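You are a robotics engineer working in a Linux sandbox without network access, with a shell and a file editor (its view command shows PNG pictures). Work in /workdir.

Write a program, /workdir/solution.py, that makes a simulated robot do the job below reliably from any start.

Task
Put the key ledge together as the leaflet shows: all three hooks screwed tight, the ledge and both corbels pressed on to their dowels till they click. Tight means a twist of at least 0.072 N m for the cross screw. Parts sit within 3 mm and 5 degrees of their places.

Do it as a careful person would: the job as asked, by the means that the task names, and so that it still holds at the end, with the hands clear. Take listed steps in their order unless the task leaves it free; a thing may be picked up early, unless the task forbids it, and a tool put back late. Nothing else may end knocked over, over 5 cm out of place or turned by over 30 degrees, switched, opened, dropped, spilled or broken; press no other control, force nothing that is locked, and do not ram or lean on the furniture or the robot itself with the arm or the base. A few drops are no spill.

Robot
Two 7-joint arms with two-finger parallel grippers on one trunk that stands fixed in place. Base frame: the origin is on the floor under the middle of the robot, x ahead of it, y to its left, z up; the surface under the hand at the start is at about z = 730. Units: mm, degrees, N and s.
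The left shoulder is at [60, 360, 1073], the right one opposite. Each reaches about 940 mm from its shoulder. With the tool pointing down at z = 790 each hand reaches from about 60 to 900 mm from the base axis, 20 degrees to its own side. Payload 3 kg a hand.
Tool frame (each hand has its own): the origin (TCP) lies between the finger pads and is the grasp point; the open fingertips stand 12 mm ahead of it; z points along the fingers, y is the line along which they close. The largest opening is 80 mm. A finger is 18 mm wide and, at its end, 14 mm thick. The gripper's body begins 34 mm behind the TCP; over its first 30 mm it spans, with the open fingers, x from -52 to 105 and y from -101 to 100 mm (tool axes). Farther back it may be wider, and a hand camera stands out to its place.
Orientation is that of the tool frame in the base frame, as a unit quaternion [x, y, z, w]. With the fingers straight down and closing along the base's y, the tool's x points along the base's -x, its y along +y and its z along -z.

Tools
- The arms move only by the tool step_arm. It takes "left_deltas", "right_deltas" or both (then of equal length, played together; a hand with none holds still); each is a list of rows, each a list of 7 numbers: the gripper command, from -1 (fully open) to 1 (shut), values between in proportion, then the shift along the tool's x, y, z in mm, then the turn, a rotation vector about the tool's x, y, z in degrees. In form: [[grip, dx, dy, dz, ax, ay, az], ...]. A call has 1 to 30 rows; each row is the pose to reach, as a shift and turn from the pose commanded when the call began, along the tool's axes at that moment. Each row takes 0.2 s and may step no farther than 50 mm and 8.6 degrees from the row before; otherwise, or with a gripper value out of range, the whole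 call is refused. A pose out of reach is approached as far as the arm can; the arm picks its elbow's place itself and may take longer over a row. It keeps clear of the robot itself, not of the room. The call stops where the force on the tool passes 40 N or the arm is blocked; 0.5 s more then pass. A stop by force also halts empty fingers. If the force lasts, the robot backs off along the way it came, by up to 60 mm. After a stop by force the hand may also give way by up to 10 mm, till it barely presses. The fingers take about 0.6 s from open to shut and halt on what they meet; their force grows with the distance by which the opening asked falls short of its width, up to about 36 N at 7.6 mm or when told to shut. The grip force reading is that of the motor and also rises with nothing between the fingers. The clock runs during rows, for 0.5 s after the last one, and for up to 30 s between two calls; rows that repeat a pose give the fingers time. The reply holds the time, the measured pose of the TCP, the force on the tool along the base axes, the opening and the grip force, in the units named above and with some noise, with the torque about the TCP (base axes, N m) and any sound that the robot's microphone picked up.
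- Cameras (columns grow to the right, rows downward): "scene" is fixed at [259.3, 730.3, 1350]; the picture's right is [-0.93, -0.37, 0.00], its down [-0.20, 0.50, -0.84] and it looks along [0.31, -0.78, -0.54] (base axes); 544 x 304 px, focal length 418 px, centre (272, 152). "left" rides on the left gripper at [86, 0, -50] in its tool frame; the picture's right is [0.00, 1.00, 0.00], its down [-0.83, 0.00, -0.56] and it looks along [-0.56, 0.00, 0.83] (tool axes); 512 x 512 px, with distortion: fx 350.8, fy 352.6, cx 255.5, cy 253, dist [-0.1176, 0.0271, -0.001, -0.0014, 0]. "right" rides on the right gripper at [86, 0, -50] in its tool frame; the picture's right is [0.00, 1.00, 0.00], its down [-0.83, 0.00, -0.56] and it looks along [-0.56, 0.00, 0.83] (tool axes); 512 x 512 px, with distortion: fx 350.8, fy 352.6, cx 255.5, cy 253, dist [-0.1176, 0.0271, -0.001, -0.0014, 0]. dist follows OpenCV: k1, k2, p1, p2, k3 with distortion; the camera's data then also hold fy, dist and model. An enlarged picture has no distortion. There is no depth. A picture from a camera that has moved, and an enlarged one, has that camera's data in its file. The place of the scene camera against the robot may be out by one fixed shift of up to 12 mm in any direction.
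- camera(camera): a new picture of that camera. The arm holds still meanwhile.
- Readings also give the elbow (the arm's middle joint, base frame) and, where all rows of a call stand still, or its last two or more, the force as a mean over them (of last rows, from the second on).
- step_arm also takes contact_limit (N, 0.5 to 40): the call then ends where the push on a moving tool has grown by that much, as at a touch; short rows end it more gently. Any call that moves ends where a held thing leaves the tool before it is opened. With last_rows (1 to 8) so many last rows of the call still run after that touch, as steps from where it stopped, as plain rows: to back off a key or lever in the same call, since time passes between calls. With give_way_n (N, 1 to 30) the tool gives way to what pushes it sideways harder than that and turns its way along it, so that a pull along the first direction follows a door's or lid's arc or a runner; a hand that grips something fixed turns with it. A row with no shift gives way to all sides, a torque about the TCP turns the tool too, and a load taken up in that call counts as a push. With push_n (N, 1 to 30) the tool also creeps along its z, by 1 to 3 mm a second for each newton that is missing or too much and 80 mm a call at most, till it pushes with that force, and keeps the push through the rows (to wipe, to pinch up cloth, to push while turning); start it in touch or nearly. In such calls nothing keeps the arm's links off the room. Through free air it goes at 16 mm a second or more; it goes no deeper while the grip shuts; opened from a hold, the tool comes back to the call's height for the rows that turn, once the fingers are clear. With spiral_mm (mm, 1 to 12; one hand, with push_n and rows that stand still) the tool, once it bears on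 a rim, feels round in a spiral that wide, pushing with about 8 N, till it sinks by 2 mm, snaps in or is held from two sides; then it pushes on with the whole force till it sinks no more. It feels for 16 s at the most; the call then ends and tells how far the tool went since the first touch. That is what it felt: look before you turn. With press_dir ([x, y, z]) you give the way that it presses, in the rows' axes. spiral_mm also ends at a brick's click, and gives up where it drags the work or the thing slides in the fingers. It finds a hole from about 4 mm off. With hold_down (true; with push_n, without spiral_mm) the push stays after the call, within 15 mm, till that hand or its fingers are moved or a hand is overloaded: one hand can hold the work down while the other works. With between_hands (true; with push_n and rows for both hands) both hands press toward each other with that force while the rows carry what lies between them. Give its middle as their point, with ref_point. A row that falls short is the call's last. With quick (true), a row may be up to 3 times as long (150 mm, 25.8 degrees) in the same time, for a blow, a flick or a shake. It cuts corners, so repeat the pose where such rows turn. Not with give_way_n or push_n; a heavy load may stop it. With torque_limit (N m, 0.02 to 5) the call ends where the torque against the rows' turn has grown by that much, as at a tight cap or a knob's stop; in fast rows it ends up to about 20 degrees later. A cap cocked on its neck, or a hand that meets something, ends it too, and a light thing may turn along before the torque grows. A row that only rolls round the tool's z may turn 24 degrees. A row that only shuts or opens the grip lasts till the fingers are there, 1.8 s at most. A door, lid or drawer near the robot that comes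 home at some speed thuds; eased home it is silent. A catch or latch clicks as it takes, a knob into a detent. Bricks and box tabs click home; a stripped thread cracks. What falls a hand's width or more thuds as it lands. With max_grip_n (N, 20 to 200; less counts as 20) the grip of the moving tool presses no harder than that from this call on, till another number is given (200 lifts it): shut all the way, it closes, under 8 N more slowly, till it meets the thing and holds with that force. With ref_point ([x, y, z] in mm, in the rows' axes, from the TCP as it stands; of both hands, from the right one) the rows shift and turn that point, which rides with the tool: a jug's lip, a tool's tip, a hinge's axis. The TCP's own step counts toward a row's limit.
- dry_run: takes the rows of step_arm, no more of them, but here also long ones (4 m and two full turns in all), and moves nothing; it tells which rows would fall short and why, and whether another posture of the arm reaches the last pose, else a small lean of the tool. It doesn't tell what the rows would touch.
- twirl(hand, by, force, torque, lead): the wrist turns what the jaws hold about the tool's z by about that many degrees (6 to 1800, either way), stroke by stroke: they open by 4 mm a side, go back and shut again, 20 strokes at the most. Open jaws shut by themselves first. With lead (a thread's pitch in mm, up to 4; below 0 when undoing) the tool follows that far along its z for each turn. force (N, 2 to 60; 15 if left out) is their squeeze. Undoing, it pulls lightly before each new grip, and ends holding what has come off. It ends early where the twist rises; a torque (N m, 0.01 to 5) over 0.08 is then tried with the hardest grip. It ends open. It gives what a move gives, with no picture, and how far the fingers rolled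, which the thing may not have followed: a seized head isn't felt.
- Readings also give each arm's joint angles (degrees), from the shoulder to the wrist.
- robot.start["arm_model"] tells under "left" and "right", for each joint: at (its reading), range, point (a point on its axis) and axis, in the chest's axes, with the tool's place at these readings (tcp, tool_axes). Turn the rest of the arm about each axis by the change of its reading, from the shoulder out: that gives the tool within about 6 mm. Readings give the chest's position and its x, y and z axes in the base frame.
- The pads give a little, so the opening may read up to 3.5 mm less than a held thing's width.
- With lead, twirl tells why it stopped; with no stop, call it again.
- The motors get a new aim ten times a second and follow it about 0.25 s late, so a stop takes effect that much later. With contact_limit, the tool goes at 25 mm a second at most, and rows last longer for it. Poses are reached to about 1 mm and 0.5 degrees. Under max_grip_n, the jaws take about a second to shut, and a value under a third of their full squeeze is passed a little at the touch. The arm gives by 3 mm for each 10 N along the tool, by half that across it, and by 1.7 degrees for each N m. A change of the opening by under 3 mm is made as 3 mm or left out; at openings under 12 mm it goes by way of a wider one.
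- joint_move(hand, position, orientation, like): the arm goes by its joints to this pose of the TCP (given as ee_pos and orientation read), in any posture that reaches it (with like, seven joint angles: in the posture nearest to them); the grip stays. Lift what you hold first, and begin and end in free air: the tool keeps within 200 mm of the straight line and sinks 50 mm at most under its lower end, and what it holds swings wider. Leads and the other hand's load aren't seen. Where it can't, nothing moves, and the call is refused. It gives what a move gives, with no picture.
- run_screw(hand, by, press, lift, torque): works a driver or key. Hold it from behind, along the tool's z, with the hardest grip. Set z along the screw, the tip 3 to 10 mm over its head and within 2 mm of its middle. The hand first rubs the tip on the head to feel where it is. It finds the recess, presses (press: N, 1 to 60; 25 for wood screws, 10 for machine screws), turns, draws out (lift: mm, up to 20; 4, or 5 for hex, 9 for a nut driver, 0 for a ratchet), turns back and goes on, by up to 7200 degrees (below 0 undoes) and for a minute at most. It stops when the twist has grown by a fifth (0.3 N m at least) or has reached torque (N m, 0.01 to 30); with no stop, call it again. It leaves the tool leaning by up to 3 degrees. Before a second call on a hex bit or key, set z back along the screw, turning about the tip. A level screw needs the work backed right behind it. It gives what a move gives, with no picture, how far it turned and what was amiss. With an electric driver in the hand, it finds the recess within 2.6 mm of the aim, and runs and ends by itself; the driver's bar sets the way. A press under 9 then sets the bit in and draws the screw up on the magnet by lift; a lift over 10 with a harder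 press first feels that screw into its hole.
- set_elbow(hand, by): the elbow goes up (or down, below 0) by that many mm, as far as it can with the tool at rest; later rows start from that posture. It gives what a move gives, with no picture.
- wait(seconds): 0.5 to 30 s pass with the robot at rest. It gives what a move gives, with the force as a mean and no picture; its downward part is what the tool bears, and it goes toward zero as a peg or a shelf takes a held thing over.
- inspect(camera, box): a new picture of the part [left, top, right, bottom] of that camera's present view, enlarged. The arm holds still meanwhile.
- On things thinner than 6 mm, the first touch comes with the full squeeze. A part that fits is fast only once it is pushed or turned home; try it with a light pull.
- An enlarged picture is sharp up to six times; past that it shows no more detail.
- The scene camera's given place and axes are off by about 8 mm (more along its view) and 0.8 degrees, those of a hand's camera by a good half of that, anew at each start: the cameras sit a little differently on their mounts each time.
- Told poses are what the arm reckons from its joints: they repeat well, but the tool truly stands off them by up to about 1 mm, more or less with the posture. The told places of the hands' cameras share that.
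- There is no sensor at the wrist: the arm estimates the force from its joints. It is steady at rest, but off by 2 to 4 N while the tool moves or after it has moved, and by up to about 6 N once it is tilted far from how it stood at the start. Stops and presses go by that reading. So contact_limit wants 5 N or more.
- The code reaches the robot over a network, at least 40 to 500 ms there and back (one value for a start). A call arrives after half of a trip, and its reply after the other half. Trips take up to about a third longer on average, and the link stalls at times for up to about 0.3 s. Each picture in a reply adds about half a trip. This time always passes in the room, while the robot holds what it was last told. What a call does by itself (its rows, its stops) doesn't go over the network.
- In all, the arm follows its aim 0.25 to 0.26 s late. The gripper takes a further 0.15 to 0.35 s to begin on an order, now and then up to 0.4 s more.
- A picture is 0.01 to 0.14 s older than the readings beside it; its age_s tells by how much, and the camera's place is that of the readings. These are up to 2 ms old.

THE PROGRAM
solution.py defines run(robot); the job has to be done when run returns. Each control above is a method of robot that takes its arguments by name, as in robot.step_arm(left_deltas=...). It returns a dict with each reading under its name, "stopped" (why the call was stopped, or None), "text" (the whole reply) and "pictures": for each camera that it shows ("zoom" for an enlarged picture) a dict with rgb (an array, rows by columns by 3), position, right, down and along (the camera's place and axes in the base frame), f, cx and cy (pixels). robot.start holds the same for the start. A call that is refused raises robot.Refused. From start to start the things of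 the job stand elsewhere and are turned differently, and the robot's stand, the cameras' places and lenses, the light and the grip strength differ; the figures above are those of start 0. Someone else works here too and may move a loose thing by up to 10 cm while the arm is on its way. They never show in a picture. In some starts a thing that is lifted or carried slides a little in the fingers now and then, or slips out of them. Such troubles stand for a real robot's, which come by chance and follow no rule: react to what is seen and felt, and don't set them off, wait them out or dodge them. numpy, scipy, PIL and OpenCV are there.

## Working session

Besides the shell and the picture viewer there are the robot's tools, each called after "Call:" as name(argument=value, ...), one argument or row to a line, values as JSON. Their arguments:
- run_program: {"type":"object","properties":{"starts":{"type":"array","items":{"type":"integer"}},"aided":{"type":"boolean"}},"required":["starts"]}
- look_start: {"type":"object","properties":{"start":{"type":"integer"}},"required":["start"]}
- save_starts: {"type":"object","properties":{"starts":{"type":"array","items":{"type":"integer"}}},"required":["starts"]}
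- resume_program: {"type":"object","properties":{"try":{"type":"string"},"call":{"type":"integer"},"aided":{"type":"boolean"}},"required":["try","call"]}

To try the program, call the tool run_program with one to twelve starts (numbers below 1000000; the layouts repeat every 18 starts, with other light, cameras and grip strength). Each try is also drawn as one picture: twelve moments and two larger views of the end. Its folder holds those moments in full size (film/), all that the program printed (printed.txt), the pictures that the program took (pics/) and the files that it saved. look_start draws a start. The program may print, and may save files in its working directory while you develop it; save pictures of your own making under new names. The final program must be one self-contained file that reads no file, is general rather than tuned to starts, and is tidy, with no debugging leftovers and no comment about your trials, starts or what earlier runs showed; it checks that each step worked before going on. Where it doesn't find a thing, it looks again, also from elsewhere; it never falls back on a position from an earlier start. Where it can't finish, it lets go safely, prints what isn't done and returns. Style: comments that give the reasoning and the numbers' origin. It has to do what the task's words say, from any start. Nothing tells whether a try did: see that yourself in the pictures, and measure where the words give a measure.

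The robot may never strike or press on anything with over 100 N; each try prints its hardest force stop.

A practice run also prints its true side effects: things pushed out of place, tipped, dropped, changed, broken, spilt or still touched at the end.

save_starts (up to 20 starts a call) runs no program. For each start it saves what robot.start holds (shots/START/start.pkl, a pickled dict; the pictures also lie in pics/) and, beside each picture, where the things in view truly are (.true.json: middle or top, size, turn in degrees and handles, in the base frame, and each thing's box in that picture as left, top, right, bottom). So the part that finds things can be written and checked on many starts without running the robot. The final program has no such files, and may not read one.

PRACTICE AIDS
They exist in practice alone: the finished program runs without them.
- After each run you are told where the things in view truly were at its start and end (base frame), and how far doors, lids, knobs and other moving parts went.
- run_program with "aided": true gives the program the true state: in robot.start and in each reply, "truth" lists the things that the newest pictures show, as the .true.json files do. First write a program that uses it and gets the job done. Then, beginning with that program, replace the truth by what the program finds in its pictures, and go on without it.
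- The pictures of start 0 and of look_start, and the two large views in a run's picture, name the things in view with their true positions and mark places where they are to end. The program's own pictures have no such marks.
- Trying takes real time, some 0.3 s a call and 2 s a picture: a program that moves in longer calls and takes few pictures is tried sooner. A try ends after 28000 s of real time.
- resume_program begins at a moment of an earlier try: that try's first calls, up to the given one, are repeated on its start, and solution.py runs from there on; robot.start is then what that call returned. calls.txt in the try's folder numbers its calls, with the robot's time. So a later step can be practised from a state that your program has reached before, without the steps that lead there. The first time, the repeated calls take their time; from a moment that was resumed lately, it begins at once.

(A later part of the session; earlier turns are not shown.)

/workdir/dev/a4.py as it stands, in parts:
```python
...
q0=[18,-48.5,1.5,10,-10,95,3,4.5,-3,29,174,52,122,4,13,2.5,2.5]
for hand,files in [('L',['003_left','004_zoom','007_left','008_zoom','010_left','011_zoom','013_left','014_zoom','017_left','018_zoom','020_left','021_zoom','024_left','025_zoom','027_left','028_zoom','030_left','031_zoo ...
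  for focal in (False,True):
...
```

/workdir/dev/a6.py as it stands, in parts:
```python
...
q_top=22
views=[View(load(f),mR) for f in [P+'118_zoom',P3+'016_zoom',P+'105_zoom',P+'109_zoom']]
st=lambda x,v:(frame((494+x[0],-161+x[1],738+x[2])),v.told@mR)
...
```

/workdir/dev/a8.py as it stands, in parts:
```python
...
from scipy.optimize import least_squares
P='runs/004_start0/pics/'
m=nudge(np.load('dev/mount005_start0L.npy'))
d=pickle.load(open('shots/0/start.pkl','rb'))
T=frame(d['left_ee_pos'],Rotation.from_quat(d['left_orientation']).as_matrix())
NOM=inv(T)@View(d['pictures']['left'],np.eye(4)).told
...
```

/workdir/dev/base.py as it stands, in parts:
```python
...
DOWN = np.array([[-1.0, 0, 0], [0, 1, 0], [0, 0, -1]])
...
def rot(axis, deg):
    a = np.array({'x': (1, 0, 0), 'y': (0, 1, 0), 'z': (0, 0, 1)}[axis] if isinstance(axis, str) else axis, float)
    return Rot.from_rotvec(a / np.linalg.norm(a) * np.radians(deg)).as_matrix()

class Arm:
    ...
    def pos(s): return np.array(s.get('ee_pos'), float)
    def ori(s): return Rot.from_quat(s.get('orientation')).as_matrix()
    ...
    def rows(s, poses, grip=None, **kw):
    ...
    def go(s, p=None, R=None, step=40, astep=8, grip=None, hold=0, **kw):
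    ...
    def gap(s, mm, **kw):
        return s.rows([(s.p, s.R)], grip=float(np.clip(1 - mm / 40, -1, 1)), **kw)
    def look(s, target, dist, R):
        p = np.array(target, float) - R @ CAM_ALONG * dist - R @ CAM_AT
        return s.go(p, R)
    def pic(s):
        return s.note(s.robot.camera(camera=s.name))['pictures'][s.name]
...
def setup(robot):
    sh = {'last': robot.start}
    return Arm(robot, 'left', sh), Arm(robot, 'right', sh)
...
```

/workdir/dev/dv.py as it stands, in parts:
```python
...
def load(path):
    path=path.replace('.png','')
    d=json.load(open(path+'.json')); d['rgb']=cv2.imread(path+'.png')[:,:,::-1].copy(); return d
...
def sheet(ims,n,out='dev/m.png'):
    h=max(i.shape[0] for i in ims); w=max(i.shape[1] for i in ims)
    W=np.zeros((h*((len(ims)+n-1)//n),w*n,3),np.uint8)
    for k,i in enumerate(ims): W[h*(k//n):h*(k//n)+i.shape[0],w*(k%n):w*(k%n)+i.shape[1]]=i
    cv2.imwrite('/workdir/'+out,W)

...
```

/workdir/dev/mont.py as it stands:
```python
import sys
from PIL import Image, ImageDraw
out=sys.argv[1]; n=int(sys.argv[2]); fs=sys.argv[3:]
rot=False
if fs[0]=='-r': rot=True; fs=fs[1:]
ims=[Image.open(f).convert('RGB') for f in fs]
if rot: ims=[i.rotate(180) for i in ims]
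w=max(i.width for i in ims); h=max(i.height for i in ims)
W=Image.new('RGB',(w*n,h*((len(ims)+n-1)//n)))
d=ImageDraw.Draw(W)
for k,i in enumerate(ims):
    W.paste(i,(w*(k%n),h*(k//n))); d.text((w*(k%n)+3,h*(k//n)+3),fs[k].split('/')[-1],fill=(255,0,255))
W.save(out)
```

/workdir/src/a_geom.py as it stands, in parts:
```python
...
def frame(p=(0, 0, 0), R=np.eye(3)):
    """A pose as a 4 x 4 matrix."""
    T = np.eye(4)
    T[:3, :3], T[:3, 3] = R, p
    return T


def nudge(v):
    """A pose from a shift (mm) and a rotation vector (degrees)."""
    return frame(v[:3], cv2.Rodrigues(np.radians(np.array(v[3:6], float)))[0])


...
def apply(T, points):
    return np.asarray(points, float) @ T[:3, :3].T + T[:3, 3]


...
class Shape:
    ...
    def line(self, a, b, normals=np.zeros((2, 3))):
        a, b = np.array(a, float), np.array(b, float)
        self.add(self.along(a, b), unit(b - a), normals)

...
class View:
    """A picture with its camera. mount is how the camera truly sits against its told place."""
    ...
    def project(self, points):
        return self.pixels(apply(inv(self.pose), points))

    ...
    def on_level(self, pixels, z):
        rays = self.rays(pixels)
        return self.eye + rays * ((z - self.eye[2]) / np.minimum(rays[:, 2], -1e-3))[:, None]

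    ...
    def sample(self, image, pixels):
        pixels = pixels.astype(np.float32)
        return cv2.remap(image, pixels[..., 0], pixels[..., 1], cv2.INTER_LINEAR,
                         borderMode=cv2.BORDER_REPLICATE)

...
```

View /workdir/dev/m.png

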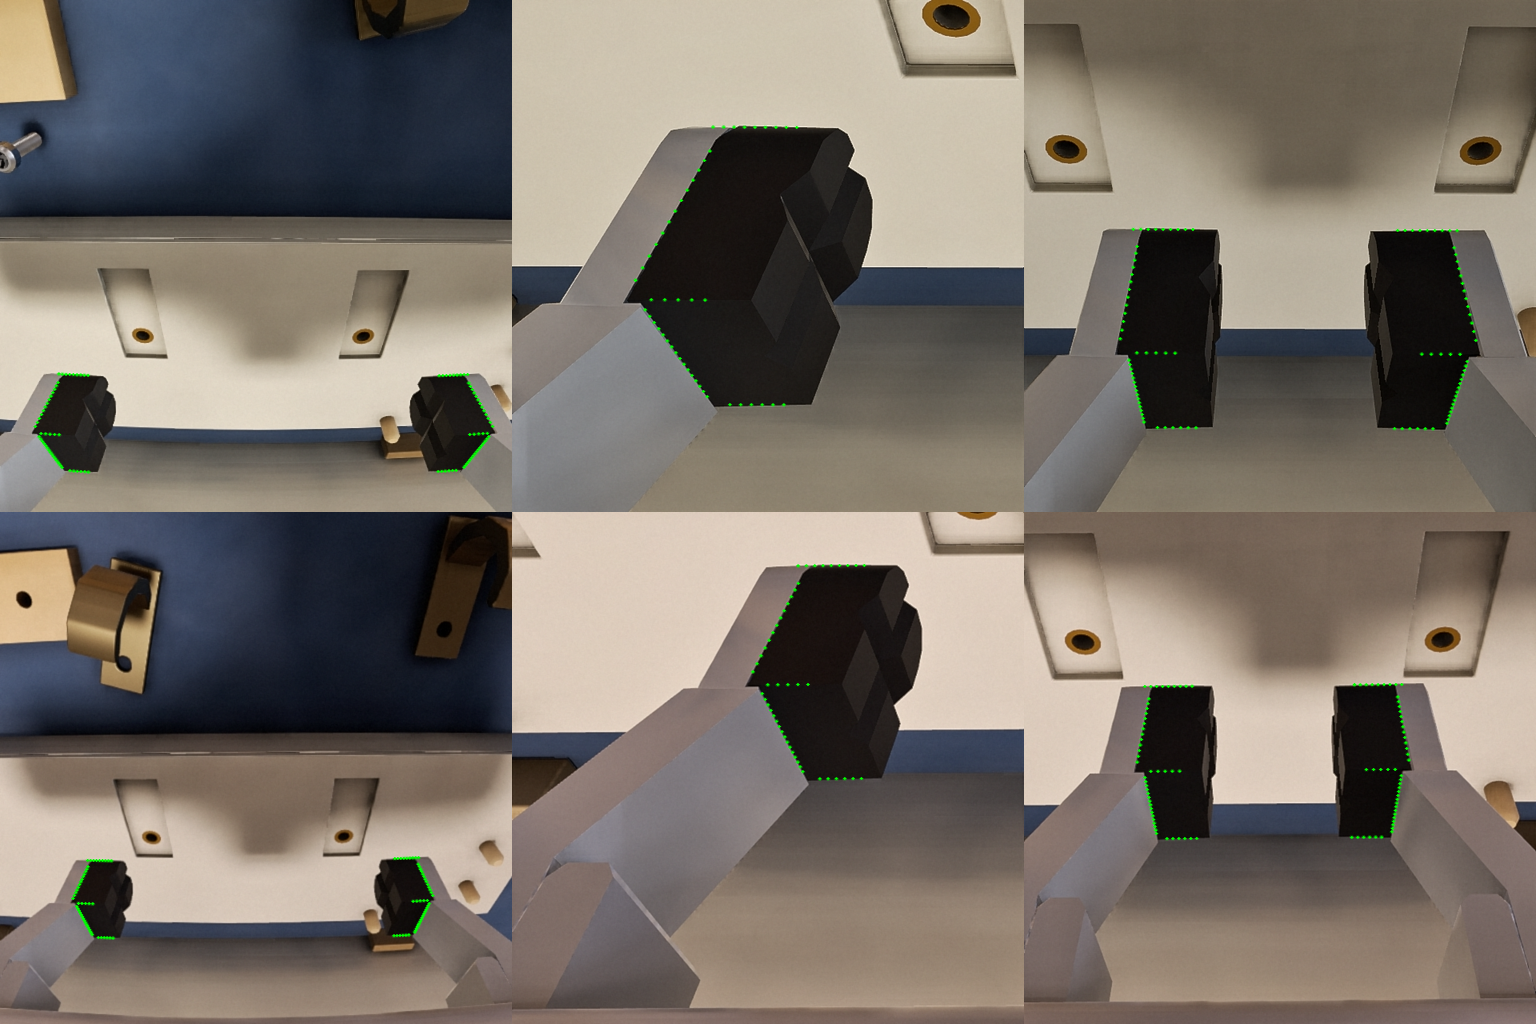

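```bash
cd /workdir; cat > dev/t4.py <<'E'
def run(robot):
    L, R = setup(robot)
    out=[]
    def snap(A):
        A.rows([(A.p,A.R)]*2); p=A.pic(); out.append((A.name,p,dict((k,v) for k,v in A.sh['last'].items() if k!='pictures')))
        Rm=A.ori(); print(A.name, (Rm.T@(p['position']-A.pos())).round(2))
    L.go([560,120,950],DOWN); 
    cam=np.array([1,0,0.])
    R.look([540,120,1020],380,rot('z',90)@rot('y',-45)@DOWN); snap(R); snap(L)
    L.go(R=rot('z',-90)@DOWN); snap(R); snap(L)
    L.gap(10); snap(R)
    L.go(R=rot('z',-180)@DOWN); snap(R); snap(L)
    L.go(R=rot('z',-90)@DOWN);L.go(R=rot('z',0)@DOWN); L.go(R=rot('z',85)@DOWN);snap(R); snap(L)
    L.go([450,400,950],DOWN); snap(L)
    R.go([450,-300,950],DOWN); snap(R)
    r=robot.dry_run(left_deltas=[[-1,-200,0,0,0,0,0],[-1,-700,0,0,0,0,0],[-1,0,0,0,0,0,-170]]); print({k:v for k,v in r.items() if k!='pictures'})
    r=robot.dry_run(left_deltas=[[-1,-200,0,0,0,0,0]]); print({k:v for k,v in r.items() if k!='pictures'})
    pickle.dump(out,open('out.pkl','wb'))
E
cat dev/base.py dev/t4.py > solution.py
```

```text
(no output)
```

Call:
run_program(
  starts=[0],
  aided=true,
)

```text
start 0: the program ran to its end; ended at 40 s after 34 calls; force stops 0; side effects: none; picture: runs/006_start0/film.png
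truly, at the start (base frame, mm): key hook middle [478.0, 96.0, 757.0], turned -98.0 degrees; key hook middle [504.0, 221.0, 758.0], turned 64.0 degrees; key hook middle [499.0, 48.0, 758.0], turned 105.0 degrees; cross screw middle [594.0, 254.0, 749.0], turned -179.0 degrees; ledge middle [765.0, -33.0, 772.0], turned -90.0 degrees; cross screw middle [554.0, -62.0, 749.0], turned 174.0 degrees; corbel middle [701.0, 232.0, 765.0], turned -90.0 degrees; corbel middle [743.0, 293.0, 765.0], turned -65.0 degrees; cross screw middle [494.0, -161.0, 749.0], turned -174.0 degrees; cross screwdriver middle [640.0, -323.0, 753.0], turned 0.0 degrees; back board middle [645.0, -33.0, 753.0], turned -90.0 degrees; blue work board middle [640.0, -33.0, 741.0], turned -90.0 degrees; leaflet middle [927.0, -114.0, 863.0], turned -92.0 degrees
truly, at the end (base frame, mm): key hook middle [478.0, 96.0, 757.0], turned -98.0 degrees; key hook middle [504.0, 221.0, 758.0], turned 64.0 degrees; key hook middle [499.0, 48.0, 758.0], turned 105.0 degrees; cross screw middle [594.0, 254.0, 749.0], turned -179.0 degrees; ledge middle [765.0, -33.0, 772.0], turned -90.0 degrees; cross screw middle [554.0, -62.0, 749.0], turned 174.0 degrees; corbel middle [701.0, 232.0, 765.0], turned -90.0 degrees; corbel middle [743.0, 293.0, 765.0], turned -65.0 degrees; cross screw middle [494.0, -161.0, 749.0], turned -174.0 degrees; cross screwdriver middle [640.0, -323.0, 753.0], turned 0.0 degrees; back board middle [645.0, -33.0, 753.0], turned -90.0 degrees; blue work board middle [640.0, -33.0, 741.0], turned -90.0 degrees
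ze': [20.0, 60.0, 54.0], 'yaw': -65.0, 'tilt': 0, 'foot_top_z': [738.0, 792.0]}, {'name': 'cross screw', 'centre': [494.0, -161.0, 749.0], 'size': [9.0, 9.0, 22.0], 'yaw': -174.0, 'tilt': 0, 'foot_top_z': [738.0, 760.0]}, {'name': 'cross screwdriver', 'centre': [640.0, -323.0, 753.0], 'size': [204.0, 34.0, 31.0], 'yaw': 0.0, 'tilt': 0, 'foot_top_z': [738.0, 769.0], 'handles': [[584.0, -323.0, 753.0]]}, {'name': 'back board', 'centre': [645.0, -33.0, 753.0], 'size': [400.0, 120.0, 31.0], 'yaw': -90.0, 'tilt': 0, 'foot_top_z': [738.0, 769.0]}, {'name': 'blue work board', 'centre': [640.0, -33.0, 741.0], 'size': [680.0, 310.0, 22.0], 'yaw': -90.0, 'tilt': 0, 'foot_top_z': [730.0, 752.0]}]}
{'stopped': None, 'text': 'every row is in reach', 'every row is in reach': '', 'truth': [{'name': 'key hook', 'centre': [478.0, 96.0, 757.0], 'size': [18.0, 48.0, 40.0], 'yaw': -98.0, 'tilt': 20, 'foot_top_z': [730.0, 784.0]}, {'name': 'key hook', 'centre': [504.0, 221.0, 758.0], 'size': [18.0, 48.0, 40.0], 'yaw': 64.0, 'tilt': 0, 'foot_top_z': [738.0, 778.0]}, {'name': 'key hook', 'centre': [499.0, 48.0, 758.0], 'size': [18.0, 48.0, 40.0], 'yaw': 105.0, 'tilt': 0, 'foot_top_z': [738.0, 778.0]}, {'name': 'cross screw', 'centre': [594.0, 254.0, 749.0], 'size': [9.0, 9.0, 22.0], 'yaw': -179.0, 'tilt': 0, 'foot_top_z': [738.0, 760.0]}, {'name': 'ledge', 'centre': [765.0, -33.0, 772.0], 'size': [420.0, 16.0, 68.0], 'yaw': -90.0, 'tilt': 0, 'foot_top_z': [738.0, 806.0]}, {'name': 'cross screw', 'centre': [554.0, -62.0, 749.0], 'size': [9.0, 9.0, 22.0], 'yaw': 174.0, 'tilt': 0, 'foot_top_z': [738.0, 760.0]}, {'name': 'corbel', 'centre': [701.0, 232.0, 765.0], 'size': [20.0, 60.0, 54.0], 'yaw': -90.0, 'tilt': 0, 'foot_top_z': [738.0, 792.0]}, {'name': 'corbel', 'centre': [743.0, 293.0, 765.0],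 'size': [20.0, 60.0, 54.0], 'yaw': -65.0, 'tilt': 0, 'foot_top_z': [738.0, 792.0]}, {'name': 'cross screw', 'centre': [494.0, -161.0, 749.0], 'size': [9.0, 9.0, 22.0], 'yaw': -174.0, 'tilt': 0, 'foot_top_z': [738.0, 760.0]}, {'name': 'cross screwdriver', 'centre': [640.0, -323.0, 753.0], 'size': [204.0, 34.0, 31.0], 'yaw': 0.0, 'tilt': 0, 'foot_top_z': [738.0, 769.0], 'handles': [[584.0, -323.0, 753.0]]}, {'name': 'back board', 'centre': [645.0, -33.0, 753.0], 'size': [400.0, 120.0, 31.0], 'yaw': -90.0, 'tilt': 0, 'foot_top_z': [738.0, 769.0]}, {'name': 'blue work board', 'centre': [640.0, -33.0, 741.0], 'size': [680.0, 310.0, 22.0], 'yaw': -90.0, 'tilt': 0, 'foot_top_z': [730.0, 752.0]}]}
```

```bash
cd /workdir; ls runs/006*/; python3 dev/mont.py dev/m.png 3 -r $(ls runs/006*/pics/*right.png | tail -n +2 | head -5)
```

```text
calls.txt
film
film.png
out.pkl
pics
printed.txt
solution.py
```

View /workdir/dev/m.png

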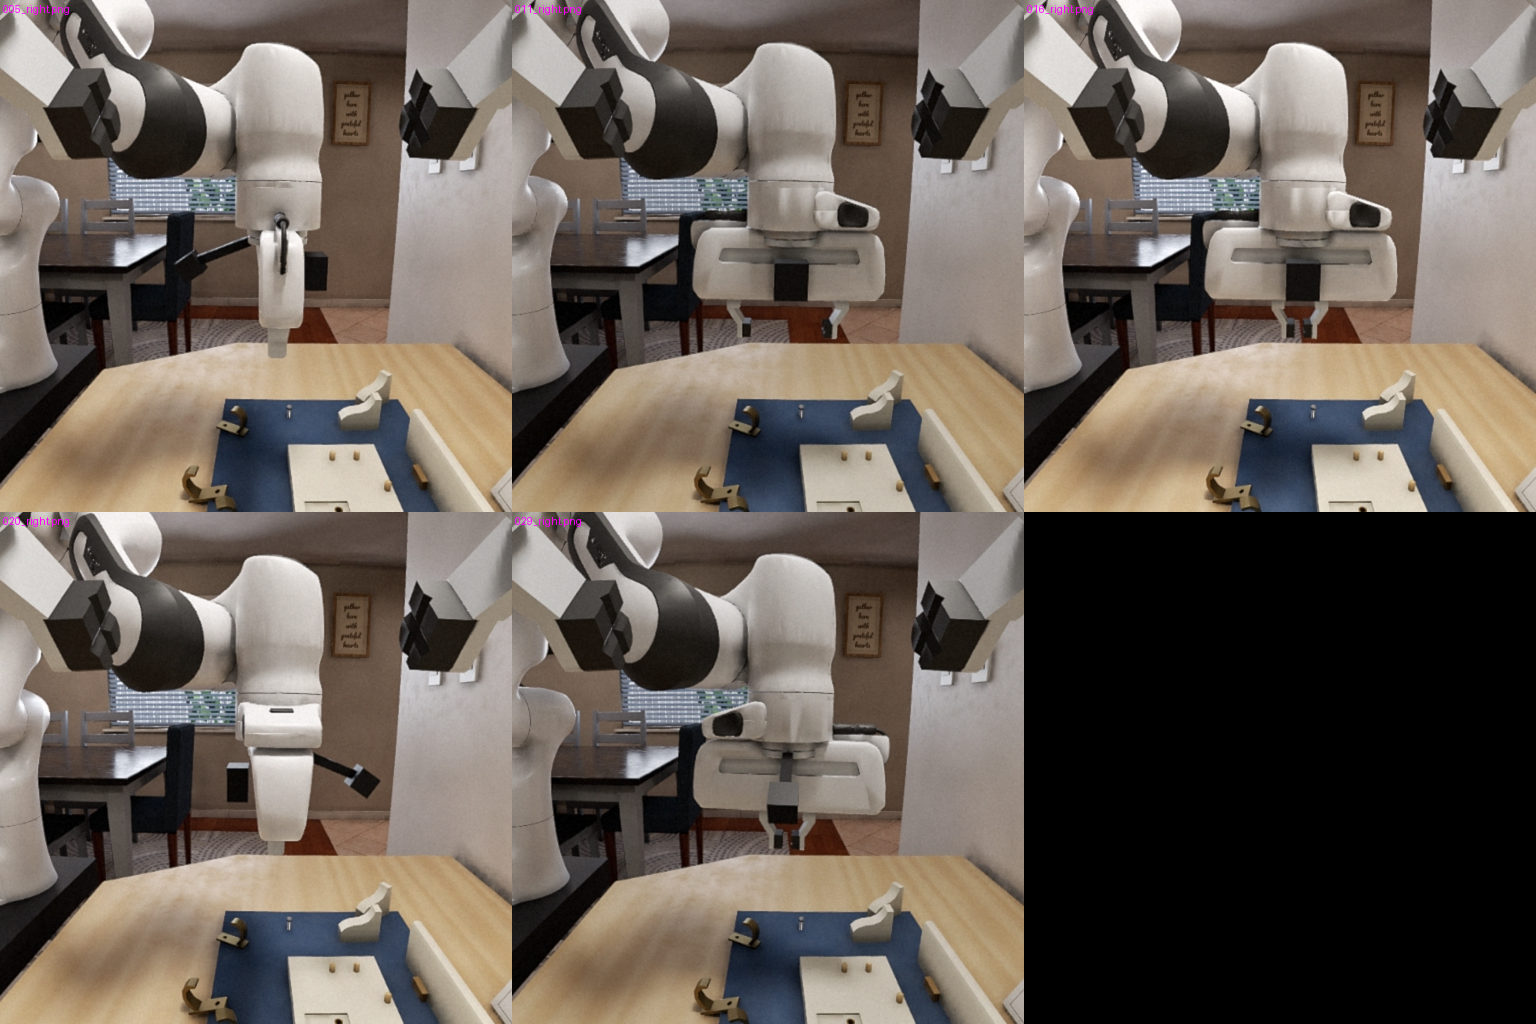

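```bash
cd /workdir; cut -c1-420 runs/006_start0/printed.txt; cat > dev/a10.py <<'E'
from dv import *
from a_geom import *
out=pickle.load(open('runs/006_start0/out.pkl','rb'))
mR=nudge(np.load('dev/mount005_start0R.npy'))
ims=[]
for name,p,r in out[:6]:
    if name!='right': continue
    v=View(p,mR); T=frame(r['left_ee_pos'],Rotation.from_quat(r['left_orientation']).as_matrix())
    ax=0 if abs(T[0,0])>0.7 else 1
    res=0.4; a=np.arange(-125,125,res); zs=np.arange(-280,25,res)
    AA,ZZ=np.meshgrid(a,zs); P=np.zeros(AA.shape+(3,)); P[...,ax]=AA; P[...,2]=ZZ
    im=v.sample(v.rgb,v.project(apply(T,P)))[:,:,::-1].copy()
    for x in range(-120,125,20):
        u=int((x+125)/res); cv2.line(im,(u,0),(u,im.shape[0]),(0,160,0),1); cv2.putText(im,str(x),(u+2,12),0,0.4,(0,255,255))
    for z in range(-280,25,20):
        u=int((z+280)/res); cv2.line(im,(0,u),(im.shape[1],u),(0,160,0),1); cv2.putText(im,str(z),(2,u-2),0,0.4,(0,255,255))
    ims.append(im)
sheet([ims[0],ims[3],ims[2]],3)
E
python3 dev/a10.py
```

```text
right [ 85.93  -1.06 -50.51]
left [ 86.4  -0.2 -50.2]
right [ 85.99  -0.98 -50.39]
left [ 85.71  -0.13 -50.14]
right [ 85.99  -0.98 -50.39]
right [ 85.99  -0.98 -50.39]
left [ 86.1    0.27 -50.3 ]
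right [ 86.    -1.08 -50.39]
left [ 86.3    0.16 -50.39]
left [ 86.5   -0.17 -50.37]
right [ 85.3    0.37 -50.84]
{'stopped': None, 'text': 'left hand would fall short: row 2, 3 (row 2: the arm is stretched; short by 289.0 mm and 0.0 degrees; another posture of the arm reaches the last pose)', 'left hand would fall short': 'row 2, 3 (row 2: the arm is stretched; short by 289.0 mm and 0.0 degrees; another posture of the arm reaches the last pose)', 'truth': [{'name': 'key hook', 'centre': [478.0, 96.0, 757.0], 'size': [18.0, 48.0
{'stopped': None, 'text': 'every row is in reach', 'every row is in reach': '', 'truth': [{'name': 'key hook', 'centre': [478.0, 96.0, 757.0], 'size': [18.0, 48.0, 40.0], 'yaw': -98.0, 'tilt': 20, 'foot_top_z': [730.0, 784.0]}, {'name': 'key hook', 'centre': [504.0, 221.0, 758.0], 'size': [18.0, 48.0, 40.0], 'yaw': 64.0, 'tilt': 0, 'foot_top_z': [738.0, 778.0]}, {'name': 'key hook', 'centre': [499.0, 48.0, 758.0], 's
```

View /workdir/dev/m.png

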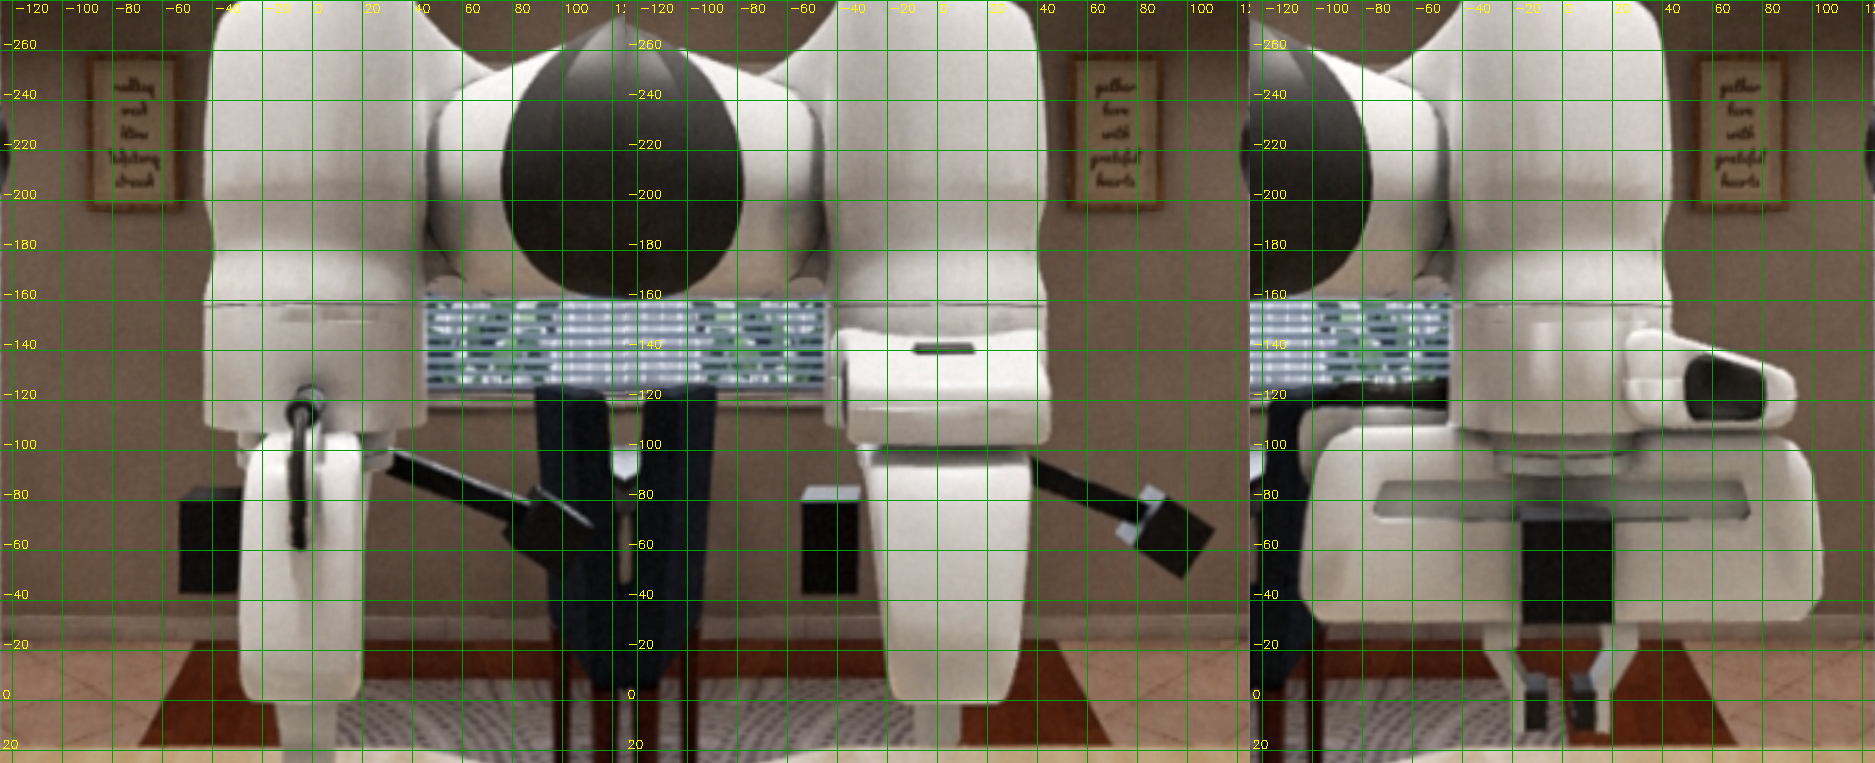

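```bash
cd /workdir; df -h . | tail -1; cat > dev/a11.py <<'E'
from dv import *
from a_geom import *
P='runs/004_start0/pics/'
mL=nudge(np.load('dev/mount005_start0L.npy')); mR=nudge(np.load('dev/mount005_start0R.npy'))
def grid(v,o,e1,e2,a0,a1,b0,b1,res,step=10):
    A,B=np.meshgrid(np.arange(a0,a1,res),np.arange(b1,b0,-res))
    W=np.array(o,float)+A[...,None]*e1+B[...,None]*e2
    im=v.sample(v.rgb,v.project(W)); im=(255*(im/255.)**0.5).astype(np.uint8)[:,:,::-1].copy()
    for x in range(int(np.ceil(a0/step)*step),int(a1),step):
        u=int((x-a0)/res); cv2.line(im,(u,0),(u,im.shape[0]),(0,130,0),1); cv2.putText(im,str(x),(u+2,12),0,0.35,(255,255,255))
    for z in range(int(np.ceil(b0/step)*step),int(b1),step):
        u=int((b1-z)/res); cv2.line(im,(0,u),(im.shape[1],u),(0,130,0),1); cv2.putText(im,str(z),(2,u-2),0,0.35,(255,255,255))
    return im
a=grid(View(load(P+'093_zoom'),mR),(640.5,-323.8,756),X,Y,-110,110,-30,30,0.16)
b=grid(View(load(P+'079_zoom'),mL),(764.3,176.4,738.5),X,Z,-25,25,-5,75,0.16,5)
c=grid(View(load(P+'109_zoom'),mR),(645.5,-33.8,748.5),X,Y,-150,-90,-150,0,0.3)
W=np.zeros((a.shape[0]+max(b.shape[0],c.shape[0]),a.shape[1],3),np.uint8)
W[:a.shape[0]]=a; W[a.shape[0]:a.shape[0]+b.shape[0],:b.shape[1]]=b; W[a.shape[0]:a.shape[0]+c.shape[0],400:400+c.shape[1]]=c
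cv2.imwrite('dev/m.png',W)
v=View(load(P+'079_zoom'),mL)
# leaflet foot corner and a point on its side edge; chock corners
for n,px,z in (('leaflet foot',(1781-966,452),730.5),('chock',(1381-966,390),738.5),('chock',(1547-966,390),738.5)):
    print(n,v.on_level([np.array(px)*512/966],z)[0]-[645,-33,0])
E
python3 dev/a11.py
```

```text
/dev/vda        252G  1.5G   80G   2% /
leaflet foot [196.78 129.44 730.5 ]
chock [102.97 165.93 738.5 ]
chock [138.1  166.11 738.5 ]
```

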